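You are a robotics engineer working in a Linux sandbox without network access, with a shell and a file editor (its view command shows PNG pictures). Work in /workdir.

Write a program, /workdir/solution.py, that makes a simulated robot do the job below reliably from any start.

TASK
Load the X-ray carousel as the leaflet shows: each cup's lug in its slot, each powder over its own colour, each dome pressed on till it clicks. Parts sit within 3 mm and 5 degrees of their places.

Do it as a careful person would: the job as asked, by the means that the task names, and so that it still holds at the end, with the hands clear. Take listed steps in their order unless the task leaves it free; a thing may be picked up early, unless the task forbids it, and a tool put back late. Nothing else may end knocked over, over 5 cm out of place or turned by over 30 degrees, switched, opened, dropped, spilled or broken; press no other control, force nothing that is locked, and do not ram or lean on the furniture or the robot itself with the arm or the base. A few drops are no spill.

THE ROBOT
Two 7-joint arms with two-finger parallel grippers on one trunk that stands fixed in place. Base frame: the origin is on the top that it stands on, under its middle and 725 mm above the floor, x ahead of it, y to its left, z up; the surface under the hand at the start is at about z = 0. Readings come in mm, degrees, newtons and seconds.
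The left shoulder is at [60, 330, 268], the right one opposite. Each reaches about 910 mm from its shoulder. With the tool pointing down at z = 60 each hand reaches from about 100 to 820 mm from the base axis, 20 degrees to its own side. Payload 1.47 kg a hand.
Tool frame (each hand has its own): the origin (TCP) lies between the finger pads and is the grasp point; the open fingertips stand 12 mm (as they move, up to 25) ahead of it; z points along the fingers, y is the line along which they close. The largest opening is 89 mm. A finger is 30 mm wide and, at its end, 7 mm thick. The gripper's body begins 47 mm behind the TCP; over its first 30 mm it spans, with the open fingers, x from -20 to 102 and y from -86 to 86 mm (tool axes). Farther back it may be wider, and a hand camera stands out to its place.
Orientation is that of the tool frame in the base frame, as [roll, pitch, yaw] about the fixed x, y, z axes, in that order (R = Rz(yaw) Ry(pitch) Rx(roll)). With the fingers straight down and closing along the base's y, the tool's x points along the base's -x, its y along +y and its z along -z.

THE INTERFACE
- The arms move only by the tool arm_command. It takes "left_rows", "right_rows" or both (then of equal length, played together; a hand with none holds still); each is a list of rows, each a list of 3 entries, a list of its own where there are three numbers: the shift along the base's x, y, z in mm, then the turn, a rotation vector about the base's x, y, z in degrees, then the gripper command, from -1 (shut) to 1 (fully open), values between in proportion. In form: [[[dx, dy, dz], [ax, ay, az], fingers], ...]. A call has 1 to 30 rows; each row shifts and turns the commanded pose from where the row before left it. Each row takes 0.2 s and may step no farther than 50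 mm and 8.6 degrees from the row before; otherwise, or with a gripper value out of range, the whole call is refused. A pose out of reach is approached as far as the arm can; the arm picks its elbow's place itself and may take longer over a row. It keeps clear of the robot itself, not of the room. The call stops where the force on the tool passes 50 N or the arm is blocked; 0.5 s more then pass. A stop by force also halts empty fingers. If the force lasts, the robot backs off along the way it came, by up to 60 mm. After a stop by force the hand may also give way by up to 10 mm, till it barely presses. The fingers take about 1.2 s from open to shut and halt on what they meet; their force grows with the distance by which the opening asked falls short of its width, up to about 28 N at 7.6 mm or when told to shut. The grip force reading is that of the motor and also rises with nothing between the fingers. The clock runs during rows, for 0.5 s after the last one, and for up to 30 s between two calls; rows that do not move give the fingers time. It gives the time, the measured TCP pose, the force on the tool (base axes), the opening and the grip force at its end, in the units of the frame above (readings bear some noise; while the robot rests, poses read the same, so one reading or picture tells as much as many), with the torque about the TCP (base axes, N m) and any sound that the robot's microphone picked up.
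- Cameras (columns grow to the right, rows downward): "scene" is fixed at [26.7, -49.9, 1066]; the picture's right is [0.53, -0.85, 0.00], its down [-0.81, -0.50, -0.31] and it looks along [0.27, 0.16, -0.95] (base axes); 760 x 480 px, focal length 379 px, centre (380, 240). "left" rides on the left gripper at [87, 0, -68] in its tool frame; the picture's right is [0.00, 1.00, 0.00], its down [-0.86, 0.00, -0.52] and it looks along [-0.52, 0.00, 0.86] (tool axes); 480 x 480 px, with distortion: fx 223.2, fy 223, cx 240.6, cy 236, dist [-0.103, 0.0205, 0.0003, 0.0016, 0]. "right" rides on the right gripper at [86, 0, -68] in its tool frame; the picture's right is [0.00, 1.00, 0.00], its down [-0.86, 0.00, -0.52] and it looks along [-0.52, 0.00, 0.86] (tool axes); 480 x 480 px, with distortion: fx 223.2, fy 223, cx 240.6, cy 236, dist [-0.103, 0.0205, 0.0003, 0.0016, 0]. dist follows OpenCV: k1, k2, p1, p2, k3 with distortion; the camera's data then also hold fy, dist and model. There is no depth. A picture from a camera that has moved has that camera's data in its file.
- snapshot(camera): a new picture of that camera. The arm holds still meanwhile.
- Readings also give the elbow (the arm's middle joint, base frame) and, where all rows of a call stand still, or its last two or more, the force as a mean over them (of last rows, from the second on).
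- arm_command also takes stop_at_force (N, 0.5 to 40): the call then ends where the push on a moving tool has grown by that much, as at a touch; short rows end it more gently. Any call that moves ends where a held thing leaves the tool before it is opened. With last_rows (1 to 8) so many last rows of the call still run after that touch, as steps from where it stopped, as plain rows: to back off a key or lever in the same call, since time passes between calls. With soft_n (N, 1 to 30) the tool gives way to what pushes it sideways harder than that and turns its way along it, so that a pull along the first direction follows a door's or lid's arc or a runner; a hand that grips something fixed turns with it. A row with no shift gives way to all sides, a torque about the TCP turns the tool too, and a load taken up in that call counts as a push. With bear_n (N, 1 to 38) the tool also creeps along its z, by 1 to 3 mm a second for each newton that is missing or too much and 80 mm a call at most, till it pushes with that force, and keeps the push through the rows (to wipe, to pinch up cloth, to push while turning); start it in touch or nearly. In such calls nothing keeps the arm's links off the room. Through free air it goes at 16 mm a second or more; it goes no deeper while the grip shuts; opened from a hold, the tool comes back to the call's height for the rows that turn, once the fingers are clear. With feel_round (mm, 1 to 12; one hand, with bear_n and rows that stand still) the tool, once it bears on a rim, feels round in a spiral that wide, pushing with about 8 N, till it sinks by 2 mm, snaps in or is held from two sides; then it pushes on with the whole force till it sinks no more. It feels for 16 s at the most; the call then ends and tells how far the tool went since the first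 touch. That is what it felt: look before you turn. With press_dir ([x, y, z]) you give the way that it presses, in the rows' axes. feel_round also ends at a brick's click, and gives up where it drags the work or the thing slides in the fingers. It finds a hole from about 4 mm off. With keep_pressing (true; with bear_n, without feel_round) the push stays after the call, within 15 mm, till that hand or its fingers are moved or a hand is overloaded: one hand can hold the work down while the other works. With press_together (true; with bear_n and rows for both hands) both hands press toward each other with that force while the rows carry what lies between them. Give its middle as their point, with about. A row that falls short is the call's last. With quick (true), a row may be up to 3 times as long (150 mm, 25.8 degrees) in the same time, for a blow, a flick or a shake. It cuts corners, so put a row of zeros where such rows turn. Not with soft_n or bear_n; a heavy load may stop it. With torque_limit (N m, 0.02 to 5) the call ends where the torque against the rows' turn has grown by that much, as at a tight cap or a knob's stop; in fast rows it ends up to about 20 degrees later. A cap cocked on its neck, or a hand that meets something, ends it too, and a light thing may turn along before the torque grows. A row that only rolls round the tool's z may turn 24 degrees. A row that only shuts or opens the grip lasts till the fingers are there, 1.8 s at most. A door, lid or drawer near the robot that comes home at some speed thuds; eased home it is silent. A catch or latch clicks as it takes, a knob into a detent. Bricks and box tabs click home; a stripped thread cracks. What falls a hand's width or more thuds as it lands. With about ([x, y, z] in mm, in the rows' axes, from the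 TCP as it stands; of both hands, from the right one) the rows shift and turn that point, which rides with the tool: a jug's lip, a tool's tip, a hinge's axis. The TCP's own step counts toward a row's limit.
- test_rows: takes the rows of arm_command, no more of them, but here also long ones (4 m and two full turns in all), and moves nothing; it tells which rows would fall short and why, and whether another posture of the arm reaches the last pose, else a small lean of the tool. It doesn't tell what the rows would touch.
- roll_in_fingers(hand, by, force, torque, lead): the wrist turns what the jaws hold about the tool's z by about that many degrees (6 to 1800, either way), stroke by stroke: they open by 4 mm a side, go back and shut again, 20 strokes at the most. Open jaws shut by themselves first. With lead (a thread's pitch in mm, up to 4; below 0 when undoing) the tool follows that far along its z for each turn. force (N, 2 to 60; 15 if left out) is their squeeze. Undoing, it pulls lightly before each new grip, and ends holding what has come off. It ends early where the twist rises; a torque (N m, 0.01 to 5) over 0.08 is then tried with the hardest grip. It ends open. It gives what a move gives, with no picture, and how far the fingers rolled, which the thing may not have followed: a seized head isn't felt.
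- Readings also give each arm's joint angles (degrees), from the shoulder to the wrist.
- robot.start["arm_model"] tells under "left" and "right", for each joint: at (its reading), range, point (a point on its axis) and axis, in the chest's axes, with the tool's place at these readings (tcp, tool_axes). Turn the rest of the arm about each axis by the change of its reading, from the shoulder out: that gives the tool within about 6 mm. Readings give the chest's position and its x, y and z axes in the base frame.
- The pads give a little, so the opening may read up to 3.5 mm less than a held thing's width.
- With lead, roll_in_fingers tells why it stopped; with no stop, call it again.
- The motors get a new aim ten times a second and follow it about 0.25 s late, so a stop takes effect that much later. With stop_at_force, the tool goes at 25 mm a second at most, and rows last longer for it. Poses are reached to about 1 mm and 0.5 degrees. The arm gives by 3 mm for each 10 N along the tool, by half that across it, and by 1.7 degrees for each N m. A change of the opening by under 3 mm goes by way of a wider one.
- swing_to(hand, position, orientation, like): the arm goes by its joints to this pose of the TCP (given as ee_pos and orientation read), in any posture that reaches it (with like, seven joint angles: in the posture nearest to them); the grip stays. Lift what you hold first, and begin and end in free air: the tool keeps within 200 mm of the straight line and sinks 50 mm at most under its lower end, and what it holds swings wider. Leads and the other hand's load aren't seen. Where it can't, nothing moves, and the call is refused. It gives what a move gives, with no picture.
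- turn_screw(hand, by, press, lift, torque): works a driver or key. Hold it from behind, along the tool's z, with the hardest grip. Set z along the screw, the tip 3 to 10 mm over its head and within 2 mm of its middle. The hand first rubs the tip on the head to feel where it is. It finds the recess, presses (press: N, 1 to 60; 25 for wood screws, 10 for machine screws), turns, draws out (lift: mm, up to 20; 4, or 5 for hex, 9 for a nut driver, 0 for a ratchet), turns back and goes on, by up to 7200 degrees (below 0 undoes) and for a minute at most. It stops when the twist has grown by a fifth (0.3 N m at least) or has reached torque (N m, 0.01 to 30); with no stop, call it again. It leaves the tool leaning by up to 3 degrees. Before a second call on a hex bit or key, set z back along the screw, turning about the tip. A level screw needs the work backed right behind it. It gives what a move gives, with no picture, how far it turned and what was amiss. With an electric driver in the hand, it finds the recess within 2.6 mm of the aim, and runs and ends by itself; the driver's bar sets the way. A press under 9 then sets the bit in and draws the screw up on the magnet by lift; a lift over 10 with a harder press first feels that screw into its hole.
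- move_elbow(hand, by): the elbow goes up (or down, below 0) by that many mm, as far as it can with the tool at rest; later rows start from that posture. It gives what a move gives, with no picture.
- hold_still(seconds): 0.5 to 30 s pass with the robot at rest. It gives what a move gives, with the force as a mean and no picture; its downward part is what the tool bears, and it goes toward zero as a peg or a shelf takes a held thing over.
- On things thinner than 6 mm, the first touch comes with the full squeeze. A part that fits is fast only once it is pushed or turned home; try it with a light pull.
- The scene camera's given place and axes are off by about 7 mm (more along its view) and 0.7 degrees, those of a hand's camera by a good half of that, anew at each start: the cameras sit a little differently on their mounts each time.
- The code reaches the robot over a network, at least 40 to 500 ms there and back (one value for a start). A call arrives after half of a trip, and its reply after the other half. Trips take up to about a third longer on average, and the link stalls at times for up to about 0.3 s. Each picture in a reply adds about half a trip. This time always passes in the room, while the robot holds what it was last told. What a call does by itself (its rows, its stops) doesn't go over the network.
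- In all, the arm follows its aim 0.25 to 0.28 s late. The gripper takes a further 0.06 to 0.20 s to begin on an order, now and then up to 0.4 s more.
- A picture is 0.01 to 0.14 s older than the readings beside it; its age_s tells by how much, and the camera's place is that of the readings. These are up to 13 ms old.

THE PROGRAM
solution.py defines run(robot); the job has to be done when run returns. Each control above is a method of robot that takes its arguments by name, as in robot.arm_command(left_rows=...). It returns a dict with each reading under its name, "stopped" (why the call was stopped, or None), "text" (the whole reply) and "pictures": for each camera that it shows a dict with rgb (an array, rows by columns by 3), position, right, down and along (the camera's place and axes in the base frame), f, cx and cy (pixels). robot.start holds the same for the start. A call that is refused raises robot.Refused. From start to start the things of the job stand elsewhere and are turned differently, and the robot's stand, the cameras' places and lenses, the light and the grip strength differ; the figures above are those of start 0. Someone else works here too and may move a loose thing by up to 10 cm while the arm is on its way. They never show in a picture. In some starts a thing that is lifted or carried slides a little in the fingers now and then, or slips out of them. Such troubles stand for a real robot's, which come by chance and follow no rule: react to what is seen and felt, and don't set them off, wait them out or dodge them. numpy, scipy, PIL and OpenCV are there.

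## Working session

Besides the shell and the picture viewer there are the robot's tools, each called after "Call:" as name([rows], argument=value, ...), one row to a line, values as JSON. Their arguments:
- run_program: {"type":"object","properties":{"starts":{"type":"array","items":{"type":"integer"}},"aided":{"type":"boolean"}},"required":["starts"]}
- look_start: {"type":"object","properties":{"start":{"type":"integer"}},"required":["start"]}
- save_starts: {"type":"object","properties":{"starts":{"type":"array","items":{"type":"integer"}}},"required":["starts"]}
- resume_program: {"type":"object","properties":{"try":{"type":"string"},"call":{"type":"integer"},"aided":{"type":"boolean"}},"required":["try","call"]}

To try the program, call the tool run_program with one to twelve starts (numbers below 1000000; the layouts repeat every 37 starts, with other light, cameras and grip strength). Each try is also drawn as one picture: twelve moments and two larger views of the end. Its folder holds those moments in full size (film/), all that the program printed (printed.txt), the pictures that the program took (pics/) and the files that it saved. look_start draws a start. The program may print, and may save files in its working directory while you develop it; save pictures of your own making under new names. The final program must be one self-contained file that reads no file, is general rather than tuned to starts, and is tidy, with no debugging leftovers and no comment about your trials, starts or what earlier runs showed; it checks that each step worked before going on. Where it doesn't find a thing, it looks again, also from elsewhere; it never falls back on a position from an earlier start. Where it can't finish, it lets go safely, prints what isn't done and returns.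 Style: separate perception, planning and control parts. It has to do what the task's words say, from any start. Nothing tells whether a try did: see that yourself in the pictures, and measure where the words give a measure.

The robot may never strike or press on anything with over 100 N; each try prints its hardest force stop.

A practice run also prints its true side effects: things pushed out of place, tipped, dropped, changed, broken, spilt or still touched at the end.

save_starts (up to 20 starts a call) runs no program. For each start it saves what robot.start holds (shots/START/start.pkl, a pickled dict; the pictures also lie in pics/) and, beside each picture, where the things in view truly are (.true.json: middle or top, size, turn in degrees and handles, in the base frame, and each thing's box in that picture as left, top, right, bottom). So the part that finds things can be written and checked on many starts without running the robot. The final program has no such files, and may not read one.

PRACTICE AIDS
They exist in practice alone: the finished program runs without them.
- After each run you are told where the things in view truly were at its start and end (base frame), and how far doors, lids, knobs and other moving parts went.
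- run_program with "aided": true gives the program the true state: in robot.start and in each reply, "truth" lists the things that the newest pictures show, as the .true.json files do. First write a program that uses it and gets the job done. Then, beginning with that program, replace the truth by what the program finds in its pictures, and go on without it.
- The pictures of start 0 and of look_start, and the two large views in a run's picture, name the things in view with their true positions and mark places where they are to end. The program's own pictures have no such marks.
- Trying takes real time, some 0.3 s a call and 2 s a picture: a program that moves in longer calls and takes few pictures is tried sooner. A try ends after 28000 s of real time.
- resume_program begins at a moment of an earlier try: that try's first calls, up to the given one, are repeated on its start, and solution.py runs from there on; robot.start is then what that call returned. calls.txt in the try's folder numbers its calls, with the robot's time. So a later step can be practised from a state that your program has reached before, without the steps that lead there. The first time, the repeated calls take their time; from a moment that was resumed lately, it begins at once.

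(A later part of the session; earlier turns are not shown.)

```bash
cd /workdir; cat src/3_find.py src/7_control.py; cat dev/noclick.py dev/mk.sh dev/ed.py
```

```text
# ---- The leaflet ------------------------------------------------------------------------

# The leaflet's drawings as ellipses: across, up, half width, half height, darkness.
LEAFLET_DRAWINGS = ((-135, 192, 61, 41, 1.0), (-1, 185, 54, 40, 0.45), (133, 184, 53, 38, 0.45),
                    (-135, 52, 51, 37, 0.4), (0, 68, 61, 41, 0.8), (133, 67, 52, 52, 0.8))


def leaflet_darkness(across, up):
    darkness = 0.35 * ((up > 270) & (across < 40))
    for centre, level, half_width, half_height, dark in LEAFLET_DRAWINGS:
        radius = np.hypot((across - centre) / half_width, (up - level) / half_height)
        darkness = darkness + dark * np.clip((1 - radius) / 0.2 + 0.5, 0, 1)
    return darkness


def leaflet_match(view, yaw, feet, step):
    """Correlation of the leaflet's print with a view, for a grid of foot points with rows across it."""
    dark = cv2.GaussianBlur(-np.log(view.grey + 15), (0, 0), 0.2 * step)
    layers = view.backdrop[..., None] * np.dstack([np.ones_like(dark), dark, dark * dark])
    across = np.arange(-(204 // step), 204 // step + 1) * step
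    rows = np.arange(10, 295, max(step, 15))
    plain, printed, squared = 0, 0, 0
    for up in rows:
        seen = read(layers, view.project(feet + apply(upright(yaw=yaw), leaflet_point([0], up))))
        darkness = leaflet_darkness(across, up)[None]
        plain, printed, squared = (
            total + cv2.filter2D(seen.astype(float), -1, darkness ** power, borderType=cv2.BORDER_CONSTANT)
            for power, total in enumerate((plain, printed, squared)))
    count = plain[..., 0] + 1e-3
    covariance = printed[..., 1] - printed[..., 0] * plain[..., 1] / count
    print_spread = squared[..., 0] - printed[..., 0] ** 2 / count + 1
    view_spread = plain[..., 2] - plain[..., 1] ** 2 / count + 0.02 * count
    return covariance / np.sqrt(print_spread * np.abs(view_spread)), count / (len(rows) * len(across))


def best_leaflet(views, guess, turns, half_width, half_depth, step):
    """How well the views show the leaflet at the best pose around a guess, and that pose."""
    best = (-1, None)
    across = np.arange(-half_width - 205, half_width + 205, step)
    grid = lattice(np.arange(-half_depth, half_depth, step), across, [0])[:, [1, 0, 2]]
    for yaw in yaw_of(guess) + turns:
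        feet = apply(upright(origin(guess), yaw), grid).reshape(-1, len(across), 3)
        matches = (leaflet_match(view, yaw, feet, step) for view in views)
        score = sum(correlation ** 3 * shown for correlation, shown in matches) * (np.abs(across) <= half_width)
        if score.max() > best[0]:
            best = score.max(), upright(feet.reshape(-1, 3)[score.argmax()], yaw)
    return best


def find_leaflet(views):
    """The pose of the leaflet, which faces the robot, or None."""
    _, pose = best_leaflet(views, upright([480, 0, 0], -90), np.arange(-66, 67, 6), 520, 260, 13)
    score, pose = best_leaflet(views, pose, np.arange(-5, 5.1, 1.25), 24, 24, 4)
    return pose if score > 0.15 else None


# ---- The carousel -----------------------------------------------------------------------

def spot_carousel(view):
    """A rough pose of the carousel from its four coloured rings, or None."""
    step = 2.5
    xs, ys = np.arange(-150, 850, step), np.arange(-800, 800, step)
    ground = lattice(xs, ys, [RING_TOP]).reshape(len(xs), len(ys), 3)
    pixels = view.project(ground)
    clear = read(view.bench, pixels)
    radius = length(lattice(*[np.arange(-17, 18) * step] * 2)).reshape(35, 35)
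    band = (np.abs(radius - (RING_INNER + RING_OUTER) / 2) < 3).astype(np.float32)
    beside = (np.abs(radius - 39) < 3).astype(np.float32)
    kernel = band / band.sum() - beside / beside.sum()
    pad = int(RING_CIRCLE / step) + 2
    rings = {colour: np.pad(np.sqrt(np.clip(cv2.filter2D(
        read(view.colour_map(colour), pixels) * clear, -1, kernel), 0, 1)), pad) for colour in STATIONS}
    best = (1.5, None)
    for yaw in np.arange(0, 360, 3.0):
        score = 0
        for colour, angle in STATIONS.items():
            i, j, _ = pad + np.round(RING_CIRCLE * direction(yaw + angle) / step).astype(int)
            score = score + rings[colour][i:i + len(xs), j:j + len(ys)]
        if score.max() > best[0]:
            best = score.max(), upright(ground.reshape(-1, 3)[score.argmax()] * [1, 1, 0], yaw)
    return best[1]


def hide_load(view, carousel, world):
    """Mask what stands over the carousel's rings."""
    view.hide(apply(carousel, cylinder(KNOB_RADIUS + 1, RING_TOP, KNOB_TOP)))
    for colour, count in world.loaded.items():
        for shape in STACK[:count]:
            body = cylinder(shape.radius, max(shape.seat, RING_TOP), shape.seat + shape.wall)
            crown = circle(0.8 * shape.radius, shape.seat + shape.height)
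            view.hide(apply(carousel @ station_frame(colour), np.vstack([body, crown])))


def find_carousel(view, world):
    """The carousel's pose in a view, or None. It is sought first where it was last seen."""
    def refine(guess):
        masked = copy(view)
        hide_load(masked, guess, world)
        pose, fit = fit_pose(masked, carousel_outline, guess, (5, 5, 5 if view.error else 0, 0, 0, 5),
                             (6, 4, 3, 2, 2))
        return upright(origin(pose) * [1, 1, 0], yaw_of(pose)) if fit.share > 0.5 and fit.count > 35 else None

    pose = None if world.carousel is None else refine(world.carousel)
    if pose is None and (guess := spot_carousel(view)) is not None:
        pose = refine(guess)
    return pose


def calibrate_camera(views, carousel, world):
    """The correction of a hand camera's mount under which all its views show one carousel.

    Gives that correction and the carousel's pose, or None where the views do not agree.
    """
    def unpack(values):
        return frame(values[:3], values[3:6]), carousel @ upright([*values[6:8], 0], values[8])

    def seen_as(values):
        correction, pose = unpack(values)
        return [np.linalg.inv(view.pose @ correction) @ pose for view in views]

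    for view in views:
        hide_load(view, carousel, world)
    fit = fit_outline(views, carousel_outline, seen_as, (4, 4, 4, 0.5, 0.5, 0.5, 8, 8, 4),
                      (9, 7, 5, 4, 3, 2, 2))
    return unpack(fit.values) if fit.share > 0.55 and fit.count > 40 else None


# ---- The parts --------------------------------------------------------------------------

LUG_SCORE = 0.36


def lug_turns(view, pose):
    """The turns of a cup about its own axis that put its x on something dark and narrow, the likeliest first."""
    angles = np.arange(0, 360, 2.0)
    spots = apply(upright(yaw=angles), lattice(np.arange(22, 34, 1.0), [0], [LUG_TOP - 2]))
    pixels = view.project(apply(pose, spots))
    shown = (read(view.clear, pixels) > 0.99).all(1)
    light = gaussian_filter1d(gaussian_filter1d(read(view.grey, pixels), 1.2, axis=1).min(1), 2, mode="wrap")
    beside = np.minimum(np.roll(light, 10), np.roll(light, -10))
    contrast = (1 - light / (beside + 1)) * shown
    peaks = np.flatnonzero((contrast > 0.15) & (contrast == maximum_filter(contrast, 11, mode="wrap")))
    return angles[peaks[np.argsort(-contrast[peaks])][:3]]


def lug_score(view, pose):
    """How well (up to 1) the picture shows a lug where a cup at this pose has it."""
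    edges = lug_outline(eye_in(pose, view))
    return pose_scores(view, edges, pose[None])[0] if len(edges.points) > 13 else 0.0


def scan_outline(view, edge_field, shape):
    """Places on the bench where the outline of an upright part fits the picture."""
    tile, pad = 32, 80
    padded = cv2.copyMakeBorder(edge_field, *[pad, pad + tile] * 2, cv2.BORDER_CONSTANT)
    rows, columns = view.grey.shape
    scores = np.zeros((rows + tile, columns + tile), np.float32)
    corners = lattice(range(0, columns, tile), range(0, rows, tile)).astype(int)
    for corner, point in zip(corners, view.on_plane(corners + tile // 2, shape.wall)):
        left, top = corner
        if length(point - [350, 0, 0]) > 1000 or view.scale(point) < 0.3 \
                or not view.clear[top:top + tile, left:left + tile].any():
            continue
        pose = frame(point - shape.wall * UP)
        pixels, normals = trace(view, part_outline(shape, eye_in(pose, view)), np.linalg.inv(view.pose) @ pose)
        starts = corner + pad + np.clip(np.round(pixels - corner - tile // 2), -pad, pad).astype(int)
        total = sum(padded[v:v + tile, u:u + tile] @ weight for (u, v), weight in zip(starts, doubled(normals)))
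        scores[top:top + tile, left:left + tile] = total / len(starts)
    peaks = np.argwhere((scores > 0.25) & (scores == maximum_filter(scores, 7)))
    if not len(peaks):
        return []
    feet = view.on_plane(peaks[np.argsort(-scores[tuple(peaks.T)]), ::-1], shape.wall) - shape.wall * UP
    return feet[view.shows_bench(feet[:, None] + circle(shape.radius, 0)).mean(1) > 0.7][:40]


def tones(view, shape, pose):
    """The colour on top of a part, if any, and the log odds that it has a dome's dark rim and amber glass."""
    def rgb(*circles):
        return read(view.rgb, view.project(apply(pose, np.array([circle(*size) for size in circles])))) + 2

    top = np.median(rgb((4, 15), (9, 15)), (0, 1))
    bench = np.median(rgb((shape.radius + 14, shape.wall / 2)), (0, 1))
    hue, saturation, value = cv2.cvtColor(top[None, None], cv2.COLOR_RGB2HSV)[0, 0]
    colour = min(HUES, key=lambda name: abs(wrap(hue - HUES[name])))
    vivid = saturation * value / (value + 15) > 0.27 and abs(wrap(hue - HUES[colour])) < 25
    wall = np.median((rgb((21, 10), (21.5, 7), (21.5, 3.5)) @ GREY).min(0))
    amber = np.log(top * top / bench) @ [0.5, 0, -0.5]
    return colour if vivid else "", 13.5 + 100 * amber - 15 * (wall + top @ GREY) / (bench @ GREY)


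def roundness(view, edge_field, shape, pose):
    """How well (up to 1) the picture's edges follow the least supported third of a part's outline."""
    pixels, normals = trace(view, part_outline(shape, eye_in(pose, view)), np.linalg.inv(view.pose) @ pose)
    scores = (read(edge_field, pixels) * doubled(normals)).sum(-1)
    sectors = (heading(normals) // 60).astype(int) % 6
    return np.sort(np.bincount(sectors, scores, 6) / np.maximum(np.bincount(sectors, None, 6), 1))[:2].mean()


def measure_cup(view, pose):
    """A cup's pose, and whether its lug shows. Its rims are faint and alike, so all places near are tried."""
    shifts = frame(lattice(*[np.arange(-11, 11.1, 0.55)] * 2, [0]))
    pose = best_pose(view, part_outline(CUP, eye_in(pose, view)), pose @ shifts)
    moves = lattice(*[np.arange(-2.4, 2.5, 0.6)] * 2, [0], np.arange(-9, 9.1, 1.5))
    for turn in lug_turns(view, pose):
        turned = pose @ upright(yaw=turn)
        eye = eye_in(turned, view)
        turned = best_pose(view, join([part_outline(CUP, eye), lug_outline(eye)]),
                           turned @ upright(moves[:, :3], moves[:, 3]))
        if lug_score(view, turned) > LUG_SCORE:
            return fit_pose(view, cup_outline, turned, (1, 1, 0, 0, 0, 3), (2, 1.5))[0], True
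    return pose @ upright(yaw=heading(-eye_in(pose, view))), False


def measure_standing(view, shape, pose, colour):
    """The exact pose of a part that stands upright about at this pose, and whether a lug shows."""
    if shape is CUP:
        return measure_cup(view, pose)
    return fit_pose(view, lambda eye: part_outline(shape, eye, colour), pose, (2, 2, 0, 0, 0, 0), (3, 2, 1.5))[0], False


def identify(view, edge_field, shape, guess, known):
    """The part of this shape that stands about at the guessed pose and how sure (0 to 3) its kind is, or None.

    A cup in the shade looks much like a dome, so its lug and what was seen there before count as well.
    """
    colour, _ = tones(view, shape, guess)
    if bool(colour) != (shape is POWDER) or roundness(view, edge_field, shape, guess) < 0.05 \
            or view.shows(apply(guess, circle(shape.radius, shape.wall))).mean() < 0.85:
        return None
    pose, lug_seen = measure_standing(view, shape, guess, colour)
    score = max(roundness(view, edge_field, shape, tried) for tried in (guess, pose))
    before = [part for part in known if length(origin(part.pose) - origin(pose)) < 20]
    domed = max(tones(view, shape, tried)[1] for tried in (guess, pose)) \
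        + 2 * any(part.shape is DOME for part in before) - 4 * (lug_seen or any(part.lug_seen for part in before))
    if score < (0.12 if colour else 0.2) or (not colour and domed > 0) != (shape is DOME):
        return None
    sureness = {CUP: 2 * lug_seen, POWDER: 3, DOME: min(domed, 3)}[shape]
    return Part(shape, pose, colour, lug_seen, score, view.error_at(origin(pose))), sureness


def find_parts(view, known=()):
    """All parts that stand upright on the bench in the clear part of a view."""
    def distinct(part, other):
        middles = np.array([origin(one.pose) + one.shape.height / 2 * UP for one in (part, other)])
        room = part.shape.radius + other.shape.radius
        return length(middles[0] - middles[1]) > room - 6 \
            and length(np.diff(view.project(middles), axis=0))[0] > 0.55 * room * view.scale(middles[0])

    edge_field = doubled(view.edge_field(faint=0.008))
    found = [identify(view, edge_field, shape, frame(point), known)
             for shape in STACK for point in scan_outline(view, edge_field, shape)]
    parts = []
    for part, _ in sorted(filter(None, found), key=lambda pair: (-pair[1], -pair[0].score)):
        if all(distinct(part, other) for other in parts):
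            parts.append(part)
    return parts


# ======================================================================================
# Control
# ======================================================================================

PRESS_FORCES = (8, 16, 26)
SEATED = 1.5            # a part that stops within this height of its seat is home


class Arms:
    """The arms' last readings, and the moves that they make."""

    def __init__(self, robot):
        self.robot, self.reading = robot, robot.start
        self.aims = {hand: self[hand].tool for hand in HANDS}       # the poses from which rows count
        self.openings = dict.fromkeys(HANDS, FULL_GAP)
        self.clicked = False

    def __getitem__(self, hand):
        position, angles, elbow, joints, gap = (np.array(self.reading[f"{hand}_{name}"], float) for name in (
            "ee_pos", "orientation", "elbow", "joint angles", "finger_gap"))
        turn = Rotation.from_euler("xyz", angles, degrees=True).as_rotvec(degrees=True)
        return Posture(frame(position, turn), elbow, joints, float(gap))

    def take_reading(self, hand, reading, aim=None):
        """Keep a reply. The joints have some play, so an aim that was about reached is trusted over it."""
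        self.reading = reading
        self.clicked |= any(sound in str(reading.get("heard")) for sound in ("snap", "click"))
        tool = self[hand].tool
        reached = aim is not None and not reading["stopped"] and length(origin(tool) - origin(aim)) < 4
        self.aims[hand] = between(aim, tool, 0.25) if reached else tool

    def rows(self, hand, poses):
        fingers = 2 * self.openings[hand] / FULL_GAP - 1
        return [[(origin(end) - origin(start)).tolist(), turn_between(start, end).tolist(), fingers]
                for start, end in zip([self.aims[hand], *poses], poses)]

    def can_follow(self, hand, poses):
        some = poses[::-(len(poses) // 30 + 1)][::-1]
        try:
            return "fall short" not in self.robot.test_rows(**{f"{hand}_rows": self.rows(hand, some)})["text"]
        except self.robot.Refused:
            return False

    def play(self, hand, poses, **manner):
        """Go through the poses; gives the reason if the arm stops short, else None."""
        for first in range(0, len(poses), 30):
            some = poses[first:first + 30]
            reply = self.robot.arm_command(**{f"{hand}_rows": self.rows(hand, some)}, **manner)
            self.take_reading(hand, reply, None if "bear_n" in manner else some[-1])
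            if reply["stopped"]:
                return reply["stopped"].split(";")[0]
        return None

    def follow(self, hand, poses, **manner):
        """Go through the poses, and make sure of having arrived."""
        def miss():
            return length(origin(self[hand].tool) - origin(goal))

        goal = poses[-1]
        stopped = self.play(hand, [*line(self.aims[hand], poses[0], 40), *poses[1:], goal, goal], **manner)
        if not stopped and 4 < miss() < 15:
            stopped = self.play(hand, [*line(self.aims[hand], goal, 5), goal], **manner)
        if stopped or miss() > 4:
            raise Setback(stopped or f"the {hand} hand fell short")

    def go_straight(self, hand, goal, step, **manner):
        self.follow(hand, line(self.aims[hand], goal, step), **manner)

    def set_opening(self, hand, opening):
        if opening != self.openings[hand]:
            self.openings[hand] = opening
            self.play(hand, [self.aims[hand]] * 2)

    def holds_something(self, hand):
        return self.openings[hand] == 0 and self[hand].gap > 3

    def holds(self, hand, shape):
        return self.openings[hand] == 0 and abs(self[hand].gap - 2 * shape.radius) < 3

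    def height_over(self, hand, goal):
        return (origin(self[hand].tool) - origin(goal))[2]

    def touch_down(self, hand, goal, slow):
        """Lower the held part until it bears, slowly from this far over the goal on."""
        entry = raised(goal, slow)
        self.play(hand, [*line(self.aims[hand], entry, 5), *line(entry, raised(goal, -3), 1.3)], stop_at_force=3)

    def bear_down(self, hand, force, rows, **manner):
        self.play(hand, [self.aims[hand]] * rows, bear_n=force, press_dir=[0, 0, -1], **manner)

    def wiggle(self, hand, pivot):
        """Turn the held part to and fro while bearing lightly on it, so that it finds its way in."""
        angles = np.r_[3.5 * np.sin(np.linspace(0, 2 * np.pi, 21)), np.zeros(5)]
        self.play(hand, upright(pivot, angles) @ frame(-pivot) @ self.aims[hand], bear_n=2, press_dir=[0, 0, -1])

    def press_home(self, hand, grip):
        """Press ever harder on the held dome, but not with the fingertips on its cup; tells whether it has clicked."""
        for force in PRESS_FORCES:
            too_deep = origin(self[hand].tool @ grip)[2] < DOME.seat - SEATED
            if self.holds_something(hand) and not self.clicked and not too_deep:
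                self.bear_down(hand, force, 5)
        return self.clicked

    def raise_elbow(self, hand):
        """Bring back an elbow that has strayed to the side; the tool stays where it is."""
        posture = self[hand]
        wrist = origin(backed_off(posture.tool, WRIST_BACK)) - SHOULDER[hand]
        if abs(direction(heading(wrist) + 90) @ (posture.elbow - SHOULDER[hand])) > 50:
            with suppress(self.robot.Refused):
                self.take_reading(hand, self.robot.move_elbow(hand=hand, by=300), self.aims[hand])

    def twisted(self, hand):
        """Whether the upper arm or the forearm has rolled over."""
        return abs(self[hand].joints[2]) > 95 or abs(self[hand].joints[4]) > 110

    def untwist(self, hand):
        """Bring the arm back to its plain posture, if it can get there. The tool has to be in open air."""
        side = np.sign(SHOULDER[hand][1])
        _, azimuth, _, swivel, _ = to_polar(hand, self[hand].tool)
        plain = [float(angle) for angle in (-side * azimuth, -15, 0, 130, 0, 60, side * swivel)]
        with suppress(self.robot.Refused):
            self.take_reading(hand, self.robot.swing_to(hand=hand, position=self.reading[f"{hand}_ee_pos"],
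                                                        orientation=self.reading[f"{hand}_orientation"], like=plain))


_ins0 = Job.insert; _NC = []
def _ins(self, station, attempt):
    if self.held.shape is DOME and station not in _NC:
        _NC.append(station); k = len(_NC); arms, hand = self.arms, self.hand
        seat = upright(origin(self.world.seat(station, DOME)), yaw_of(arms[hand].tool @ self.grip))
        goal = frame([[0, 0, 3.5], [1.5, 0, 5], [0, -2, 6.5], [-1, 1, 7]][k - 1]) @ seat @ np.linalg.inv(self.grip)
        arms.play(hand, [*line(arms.aims[hand], raised(goal, 5), 5), *line(raised(goal, 5), goal, 1)], stop_at_force=2)
        _log('INJECT noclick', k); arms.set_opening(hand, opening_for(DOME) - 4)
        raise Setback('injected')
    return _ins0(self, station, attempt)
Job.insert = _ins
#!/bin/bash
cd /workdir; cat src/[1-8]_*.py > solution.py; [ "$1" = final ] || cat dev/hooks.py $1 >> solution.py; python3 -m py_compile solution.py; wc -l solution.py
python3 dev/lint.py
def rep(f,*pairs):
    p='/workdir/src/'+f; s=open(p).read()
    for a,b in zip(pairs[::2],pairs[1::2]):
        assert a in s,(f,a[:60]); s=s.replace(a,b)
    open(p,'w').write(s)
def cut(f,start,end,new):
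    p='/workdir/src/'+f; s=open(p).read(); i=s.index(start); j=s.index(end,i+1) if end else len(s)
    open(p,'w').write(s[:i]+new+s[j:])
```

```bash
cd /workdir; cat src/6_choose.py; cat dev/hooks.py; ls runs | tail -5; ls runs/035*
```

```text
# ---- Choosing grasps, places and viewpoints -----------------------------------------------

class Grasp(NamedTuple):
    """A way to pick up a part and seat it. Without a station, the part has to be set down somewhere handier."""
    cost: float
    hand: str
    part: Part
    tool: np.ndarray
    station: str = ""
    seating: np.ndarray = None
    footing: np.ndarray = None      # for a tipped part: the bench, in the tool's frame, as it is set down


def likeness(tools, other):
    """How much (up to 1) these tool poses are like another, by the place of a mark on the wrist's side."""
    mark = frame([30, 0, -WRIST_BACK])
    return np.exp(-(length(origin(tools @ mark) - origin(other @ mark)) / 30) ** 2)


def pose_cost(space, tools):
    """What speaks against working at these poses, counted in rows of travel; infinite if they are blocked."""
    room = reach_slack(space.hand, tools).min(-1)
    reached = room > 1
    room[reached] = np.min([space.clearance(backed_off(tools[reached], share * HOVER), floor=-99)
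                            for share in (0, 0.3, 0.6, 1)], 0)
    radius, _, _, swivel, lean = to_polar(space.hand, tools).T
    apart = length((origin(backed_off(tools, WRIST_BACK)) - SHOULDER[OTHER[space.hand]])[:, :2])
    mishaps = sum(likeness(tools, other) for other in space.mishaps)
    cost = 2 * np.maximum(10 - room, 0) + np.maximum(radius - 520, 0) / 12 + np.maximum(300 - apart, 0) / 2 \
        + (swivel / 70) ** 2 + 1.5 * np.abs(lean) + 60 * np.maximum(mishaps - 1, 0)
    return np.where(room > 1, cost, np.inf)


def grip_poses(shape, yaws, leans):
    """Tool poses, in a part's frame, that take it by its wall. A leaning tool grips near its tips' low corner."""
    off_centre = np.clip(leans / 2, -7, 7)
    lowest = np.where((np.abs(leans) <= MAX_SEATING_LEAN) | (shape is CUP), shape.free, DOME.free)
    height = lowest + (FINGER_HALF_WIDTH - np.abs(off_centre)) * np.abs(np.sin(np.radians(leans)))
    to_tcp = np.stack(np.broadcast_arrays(-off_centre, 0, -fingertip(2 * shape.radius)), -1)
    return tool_pose(np.multiply.outer(height, UP), yaws, leans) @ frame(to_tcp)


def righting_holds(part):
    """Tool poses that take a tipped powder across its width, and the footing that goes with each.

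    The tool sets the powder down at another lean, so that it comes from its head to its edge, or from that to its foot.
    """
    if tilt_of(part.pose) > 135:
        ways, off_centre, depth = lattice(np.arange(0, 360, 10), [-48], [36]), 7.8, -0.7
    else:
        ways, off_centre, depth = [[0, 0, -48], [0, 12, -36], [0, 24, -24], [180, -12, 36], [180, -24, 24]], 0, 3
    yaws, first_leans, last_leans = np.transpose(ways)
    middle = origin(part.pose @ frame(POWDER.height / 2 * UP))
    to_tcp = frame([off_centre, 0, depth - fingertip(2 * POWDER.radius)])
    return (tool_pose(middle, heading(part.pose[:3, 2]) + yaws, first_leans) @ to_tcp,
            np.linalg.inv(tool_pose(POWDER.radius * UP, 0, last_leans) @ to_tcp))


def hand_grasps(world, arms, hand, shape, parts):
    """The grasps by which one hand can lift these parts, each with every station that it can then serve."""
    yaws, leans = lattice(np.arange(-180, 180, 10), np.arange(-36, 37, 6)).T
    holds, spheres = grip_poses(shape, yaws, leans), hand_spheres(opening_for(shape))
    lug_angles = np.abs(yaws) * (shape is CUP)
    seatable = (np.abs(leans) <= MAX_SEATING_LEAN) & (lug_angles <= MAX_LUG_ANGLE)
    same_grip = np.eye(seatable.sum()) if shape is CUP else leans[seatable, None] == leans[seatable]
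    seatings = {}
    for station in world.stations_for(shape):
        seats = world.seat(station, shape) @ holds[seatable]
        cost = pose_cost(Space(world, arms, hand, spheres, station), seats) + (lug_angles[seatable] / 18) ** 2
        seatings[station] = seats, np.where(same_grip, cost, np.inf)
    for part in parts:
        tools, footings = righting_holds(part) if part.tipped else (part.pose @ holds, [None] * len(holds))
        polar = to_polar(hand, tools)
        picking = pose_cost(Space(world, arms, hand, spheres, part), tools) \
            + row_count(to_polar(hand, arms[hand].tool), polar)
        relaying = picking + RELAY_COST * (1 + part.relays * part.standing)
        yield from (Grasp(cost, hand, part, tool, footing=footing)
                    for cost, tool, footing in zip(relaying, tools, footings))
        for station in world.stations_for(shape, part.colour) if part.standing else ():
            seats, seating = seatings[station]
            costs = picking[seatable, None] + row_count(polar[seatable, None], to_polar(hand, seats)) + seating
            yield from (Grasp(row.min(), hand, part, tool, station, seats[row.argmin()])
                        for row, tool in zip(costs, tools[seatable]))


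def plan_grasps(world, arms, hands, shape, parts):
    """The possible grasps of these parts, the best first.

    A part that lies on something goes before all others. Doubtful parts, and any hand but the first, cost extra.
    """
    def rank(grasp):
        return grasp.cost + 30 * (grasp.hand != hands[0]) + 150 * max(0.45 - grasp.part.score, 0) \
            + 70 * grasp.part.failures[grasp.hand] + 2 * RELAY_COST * grasp.part.standing

    grasps = [grasp for hand in hands
              for grasp in hand_grasps(world, left_alone(world, arms, hand), hand, shape, parts)]
    return sorted((grasp for grasp in grasps if np.isfinite(grasp.cost)), key=rank)


def left_alone(world, arms, hand):
    """Both arms' postures as they will be when the other one is parked."""
    other = OTHER[hand]
    tool = next(iter(plan_parking(world, arms, other)), arms[other].tool)
    return {hand: arms[hand], other: arms[other]._replace(tool=tool, elbow=SHOULDER[other] + 290 * UP)}


def cheapest_first(poses, costs):
    return [poses[index] for index in np.argsort(costs) if np.isfinite(costs[index])]


def plan_seating(world, arms, hand, station, shape, grip):
    """Tool poses that put the held part in its place, the best first."""
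    turns = upright(yaw=np.zeros(1) if shape is CUP else np.arange(0, 360, 10.0))
    seats = world.seat(station, shape) @ turns @ np.linalg.inv(grip)
    space = Space(world, arms, hand, hand_spheres(opening_for(shape)), station)
    return cheapest_first(seats, pose_cost(space, seats)
                          + row_count(to_polar(hand, arms[hand].tool), to_polar(hand, seats)))


def plan_feeling(goal, attempt):
    """Tool poses at which to try a part on its seat: the goal, then to each side, wider with each attempt."""
    sides = direction(yaw_of(goal) + 45 * attempt + np.array([20, 200, 110, 290]))
    return [goal, *frame((0.8 + 0.35 * attempt) * sides) @ goal]


def plan_resting(world, arms, hand, shape, grip):
    """Tool poses that stand the held part on open bench, handy for an arm that reaches the carousel."""
    def distance(point):
        return length((BENCH_CELLS - point)[:, :2])

    bench = cv2.convexHull(np.float32([*world.places, *SHOULDER.values(), origin(world.carousel)])[:, :2].copy())
    on_bench = np.array([cv2.pointPolygonTest(bench, cell[:2], False) >= 0 for cell in BENCH_CELLS])
    room = np.min([distance(origin(world.carousel)) - PLATE_RADIUS, distance(MAST[0]) - 130,
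                   (origin(world.leaflet) - BENCH_CELLS) @ world.leaflet[:3, 1] - 50,
                   *(distance(origin(part.pose)) - part.shape.radius - part.error for part in world.parts)], 0)
    loader = min(HANDS, key=lambda name: length(origin(world.carousel) - SHOULDER[name]))
    costs = distance(origin(arms[hand].tool)) / 36 + distance(origin(world.carousel)) / 72 \
        + np.maximum(np.abs(distance(SHOULDER[loader]) - 430) - 170, 0) + np.maximum(75 - room, 0)
    spots = cheapest_first(BENCH_CELLS, np.where(on_bench & (room > 45), costs, np.inf))[:25]
    tools = (upright(np.reshape(spots, (-1, 1, 3)), np.arange(0, 360, 15.0)) @ np.linalg.inv(grip)).reshape(-1, 4, 4)
    space = Space(world, arms, hand, hand_spheres(opening_for(shape)))
    return cheapest_first(tools, pose_cost(space, tools) + np.arange(len(tools)) / 60
                          + row_count(to_polar(hand, arms[hand].tool), to_polar(hand, tools)))


def free_poses(world, arms, hand, polar):
    """Those of these polar poses that are well clear of everything, and the rows to each."""
    tools = from_polar(hand, polar)
    free = Space(world, arms, hand, hand_spheres(arms[hand].gap)).clearance(tools, CLUTTER_TOP) > 2 * PATH_MARGIN
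    return tools[free], row_count(to_polar(hand, arms[hand].tool), polar[free])


def plan_parking(world, arms, hand):
    """Poses in which an idle arm is out of the other's way, the best first."""
    outward = np.sign(SHOULDER[hand][1])
    tools, rows = free_poses(world, arms, hand, lattice(
        [260, 320], outward * np.arange(-60, 61, 10), [300, 360], np.arange(-120, 121, 30), [0]))
    busiest = (SHOULDER[OTHER[hand]] + origin(world.leaflet)) / 2
    return cheapest_first(tools, rows - length((origin(tools) - busiest)[:, :2]) / 8)


def plan_glance(hand, tool):
    """Another viewpoint that is safe while nothing is known of the room: a little higher, and turned on the spot."""
    polar = to_polar(hand, tool)
    return from_polar(hand, polar + [0, 0, 15, -np.copysign(50, polar[3]), 0])


def foresee(world, view, tool, tools):
    """The views that a hand camera, now at tool, would have from other tool poses."""
    for pose in tools @ np.linalg.inv(tool) @ view.pose:
        moved = copy(view)
        moved.pose = pose
        hide_stand(moved)
        hide_leaflet(moved, world.leaflet)
        yield moved


def plan_search(world, arms, views, busy_hand, rng):
    """Hands and poses from which most of the doubtful bench shows, the best first."""
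    weights = world.doubt * bench_prior(world, BENCH_CELLS)
    options = []
    for hand, view in views.items():
        grid = lattice([260, 400, 540], np.arange(-100, 101, 25), [170, 320], [-110, 0, 110], [0])
        tools, rows = free_poses(world, arms, hand, grid + rng.uniform(-1, 1, grid.shape) * [30, 12, 20, 25, 0])
        gains = np.array([weights @ cell_quality(without_carousel(seen, world))
                          for seen in foresee(world, view, arms[hand].tool, tools)])
        worth = gains / (rows + (60 if hand == busy_hand else 100))
        options += [(value, hand, tool) for value, tool in zip(worth, tools)]
    return [option[1:] for option in sorted(options, key=lambda option: -option[0])]


def plan_overview(world, arms, hand, mount):
    """Poses that bring the hand's camera over the carousel without turning the tool, the best first."""
    tool = arms[hand].tool
    shift = (origin(world.carousel) - origin(tool @ mount)) * [1, 1, 0]
    tools = frame(lattice([1, 0.7, 0.4, 0], [30, 80, 130]) @ [shift, UP]) @ tool
    return free_poses(world, arms, hand, to_polar(hand, tools))[0]


def plan_inspection(world, arms, hand, view, centre, side, height):
    """Poses from which the hand camera, swivelled to one side or none, sees all round a point; the best first."""
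    swivel = 115 * side
    outward = direction(heading(centre - SHOULDER[hand]) + swivel)
    wished = to_polar(hand, tool_pose(centre + 30 * outward + height * UP, 0))
    wished[3] = swivel
    polar = wished + lattice([-160, -120, -80, -40, 0, 40, 80], [-8, 0, 8], [0, 40], np.arange(-60, 61, 20), [0])
    tools, _ = free_poses(world, arms, hand, polar)
    around = centre + circle(RING_CIRCLE + 15, RING_TOP)
    shown = np.array([seen.shows(around).mean() for seen in foresee(world, view, arms[hand].tool, tools)])
    return cheapest_first(tools, row_count(wished, to_polar(hand, tools)) + 40 * np.maximum(0.8 - shown, 0))




# ---------------- development hooks (not part of the final program) ----------------
import pickle as _pk, time as _tm, traceback as _tb
np.set_printoptions(suppress=True, precision=1, linewidth=220)
_LOG = open('log.txt', 'w'); _REC = []
def _log(*a): print(*a, file=_LOG, flush=True)
class _Spy:
    def __init__(s, r): s.r = r; s.start = r.start; s.Refused = r.Refused; s.n = 0; s.last = r.start; s.truth = None
    def __getattr__(s, name):
        f = getattr(s.r, name)
        def g(**k):
            s.n += 1; r = f(**k)
            if name == 'snapshot':
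                s.truth = r.get('truth'); j = s.job
                _REC.append(dict(n=s.n, cam=k['camera'], pic=r['pictures'][k['camera']], read={'truth': s.truth}, last={a: b for a, b in s.last.items() if a not in ('pictures', 'arm_model')},
                    tag=[f.name for f in _tb.extract_stack() if f.name in vars(Job)], mount=j.cameras.mounts.get(k['camera']), cal=k['camera'] in j.cameras.calibrated, grip=j.grip, held=j.held and (j.held.shape.name, j.held.colour),
                    loaded=dict(j.world.loaded), carousel=j.world.carousel, leaflet=j.world.leaflet))
                _log(f'   #{s.n} snap {len(_REC)-1} {k["camera"]}')
            elif name == 'test_rows':
                if 'every row' not in r['text']: _log(f'   #{s.n} TEST', r['text'][:330].replace('\n', ' '))
            else:
                h = k.get('hand') or ('left' if 'left_rows' in k else 'right'); s.last = r
                _log(f'   #{s.n} t{r["t"]} {name[:5]} {h[0]} n{len(k.get(h+"_rows", []))}', {a: b for a, b in k.items() if a in ('stop_at_force', 'bear_n', 'feel_round', 'soft_n')} or '', np.array(r[h+'_ee_pos']), np.array(r[h+'_orientation']), 'F', np.array(r[h+'_force']), 'gap', r[h+'_finger_gap'],
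                     'J', np.round(r[h+'_joint angles']).astype(int), ('STOP ' + r['stopped'][:90]) if r['stopped'] else '', ('HEARD ' + str(r['heard'])) if r.get('heard') else '', _held(s.job, r, h))
            return r
        return g
def _p(T): return f'{origin(T)} yaw {yaw_of(T):.1f} tilt {min(tilt_of(T),180-tilt_of(T)):.1f}'
def _g(T): return f'{np.round(origin(T),2).tolist()} pitch {np.degrees(np.arcsin(T[0,2])):.1f} spin {yaw_of(T):.1f}'
def _true(spy, T):
    if not spy.truth: return ''
    t = min([t for t in spy.truth if 'sample' in t['name'] and 'carou' not in t['name']] or spy.truth, key=lambda t: length(np.array(t['centre']) - origin(T) - [0, 0, 10]))
    c = np.array([*t['centre'][:2], t['foot_top_z'][0]]) - (4 * direction(t['yaw']) if 'cup' in t['name'] else 0)
    return f"| TRUE {t['name']} err {origin(T)-c} yaw {t['yaw']} tilt {t['tilt']}"
def _held(j, r, h):
    if not (j.held and r.get('truth')): return ''
    T = frame(r[h+'_ee_pos']); T[:3,:3] = Rotation.from_euler('xyz', r[h+'_orientation'], degrees=True).as_matrix(); P = T @ j.grip
    mid = apply(P, np.array([[4 * (j.held.shape is CUP), 0, j.held.shape.height / 2]]))[0]
    t = min(r['truth'], key=lambda t: length(np.array(t['centre']) - mid))
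    return f"HELD d{(np.array(t['centre']) - mid) @ T[:3,:3]} yaw {wrap(t['yaw'] - yaw_of(P)):.0f} tilt {t['tilt']}"
def _wrap(cls, name, pre=None, post=None):
    f = getattr(cls, name)
    def g(self, *a, **k):
        if pre: _log(name, pre(self, *a, **k))
        try: r = f(self, *a, **k)
        except Setback as e:
            if not hasattr(e, 'seen'): _log('SETBACK in', name, e); e.seen = 1
            raise
        if post: _log(' ', name, '->', post(self, r, *a, **k))
        return r
    setattr(cls, name, g)
def _parts(w): return ' '.join(f"{str(p)[0]}{p.shape.name[0] if p.colour else ''}{origin(p.pose)[:2 if p.pose[2,3]<1 else 3].round().astype(int).tolist()}e{p.error:.0f}s{p.score*10:.0f}{'L'*int(p.lug_seen)}".replace(' ', '') for p in w.parts)
_wrap(Job, 'survey', None, lambda j, r: _p(j.world.leaflet) + _parts(j.world))
_wrap(Job, 'search', lambda j: '', lambda j, r: _parts(j.world))
_wrap(Job, 'calibrate', lambda j: j.hand, lambda j, r: f'{origin(j.cameras.mounts[j.hand])} {_p(j.world.carousel)}')
_wrap(Job, 'reach_for', lambda j, h, p: f'=========== {h} {p} {_p(p.pose)} real {_tm.time()-_T0:.0f} | {_parts(j.world)}', lambda j, g, h, p: f'{g.station or "RELAY"} cost {g.cost:.0f} {_p(p.pose)} tool {to_polar(h, g.tool)} {_true(j.robot, p.pose)}')
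_wrap(Job, 'pick', None, lambda j, r, g: _g(j.grip))
_wrap(Job, 'check_grip', None, lambda j, r, v: f'{r} ' + _g(j.grip) + _true(j.robot, j.arms[j.hand].tool @ j.grip))
_wrap(Job, 'insert', lambda j, s, *a, **k: f'{s} {a} carousel {_p(j.world.carousel)}', lambda j, r, *a, **k: r)
_wrap(Arms, 'touch_down', None, lambda a, r, h, g, **k: f'off {origin(a[h].tool)-origin(g)}')
for _n in ('recover', 'rest', 'seek_lost', 'leave', 'examine'): _wrap(Job, _n, lambda j, *a, **k: j.hand)
for _n in ('seat', 'travel', 'choose', 'load'): _wrap(Job, _n)
_fl = find_lying
def find_lying(views, world, part, centre, reach):
    P, sc = _fl(views, world, part, centre, reach)
    _REC[-1]['lying'] = (part.shape.name, part.colour, centre, reach, [(p.shape.name, p.pose, p.colour) for p in world.parts], world.carousel)
    if P is not None: _log('LYING', len(views), part, _p(P), f'score {sc:.2f}', _true(_SPY, P))
    return P, sc
_run = run
def run(robot):
    global _T0, _SPY
    _T0 = _tm.time(); _SPY = spy = _Spy(robot); init = Job.__init__
    def hook(self, r): init(self, r); spy.job = self
    Job.__init__ = hook
    try: _run(spy)
    except Exception: _log(_tb.format_exc()); print('CRASH', _tb.format_exc()[-300:])
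    finally: _pk.dump(_REC, open('shots.pkl', 'wb')); _log('END real', _tm.time() - _T0)
_ff = find_fallen
def find_fallen(views, colour, centre, reach):
    P, sc = _ff(views, colour, centre, reach)
    if len(views) > 1 or tilt_of(P) > 60: _log('FALLEN', len(views), colour, _p(P @ frame([0, 0, 7])), f"{tilt_of(P):.0f} {sc}", [(t['centre'], t['tilt']) for t in _SPY.truth or [] if colour in t['name']])
    return P, sc
033_start369
034_start361
035_start322
035_start358
035_start361
runs/035_start322:
calls.txt
film
film.png
log.txt
pics
printed.txt
shots.pkl
solution.py

runs/035_start358:
calls.txt
film
film.png
log.txt
pics
printed.txt
shots.pkl
solution.py

runs/035_start361:
calls.txt
film
film.png
log.txt
pics
printed.txt
shots.pkl
solution.py
```

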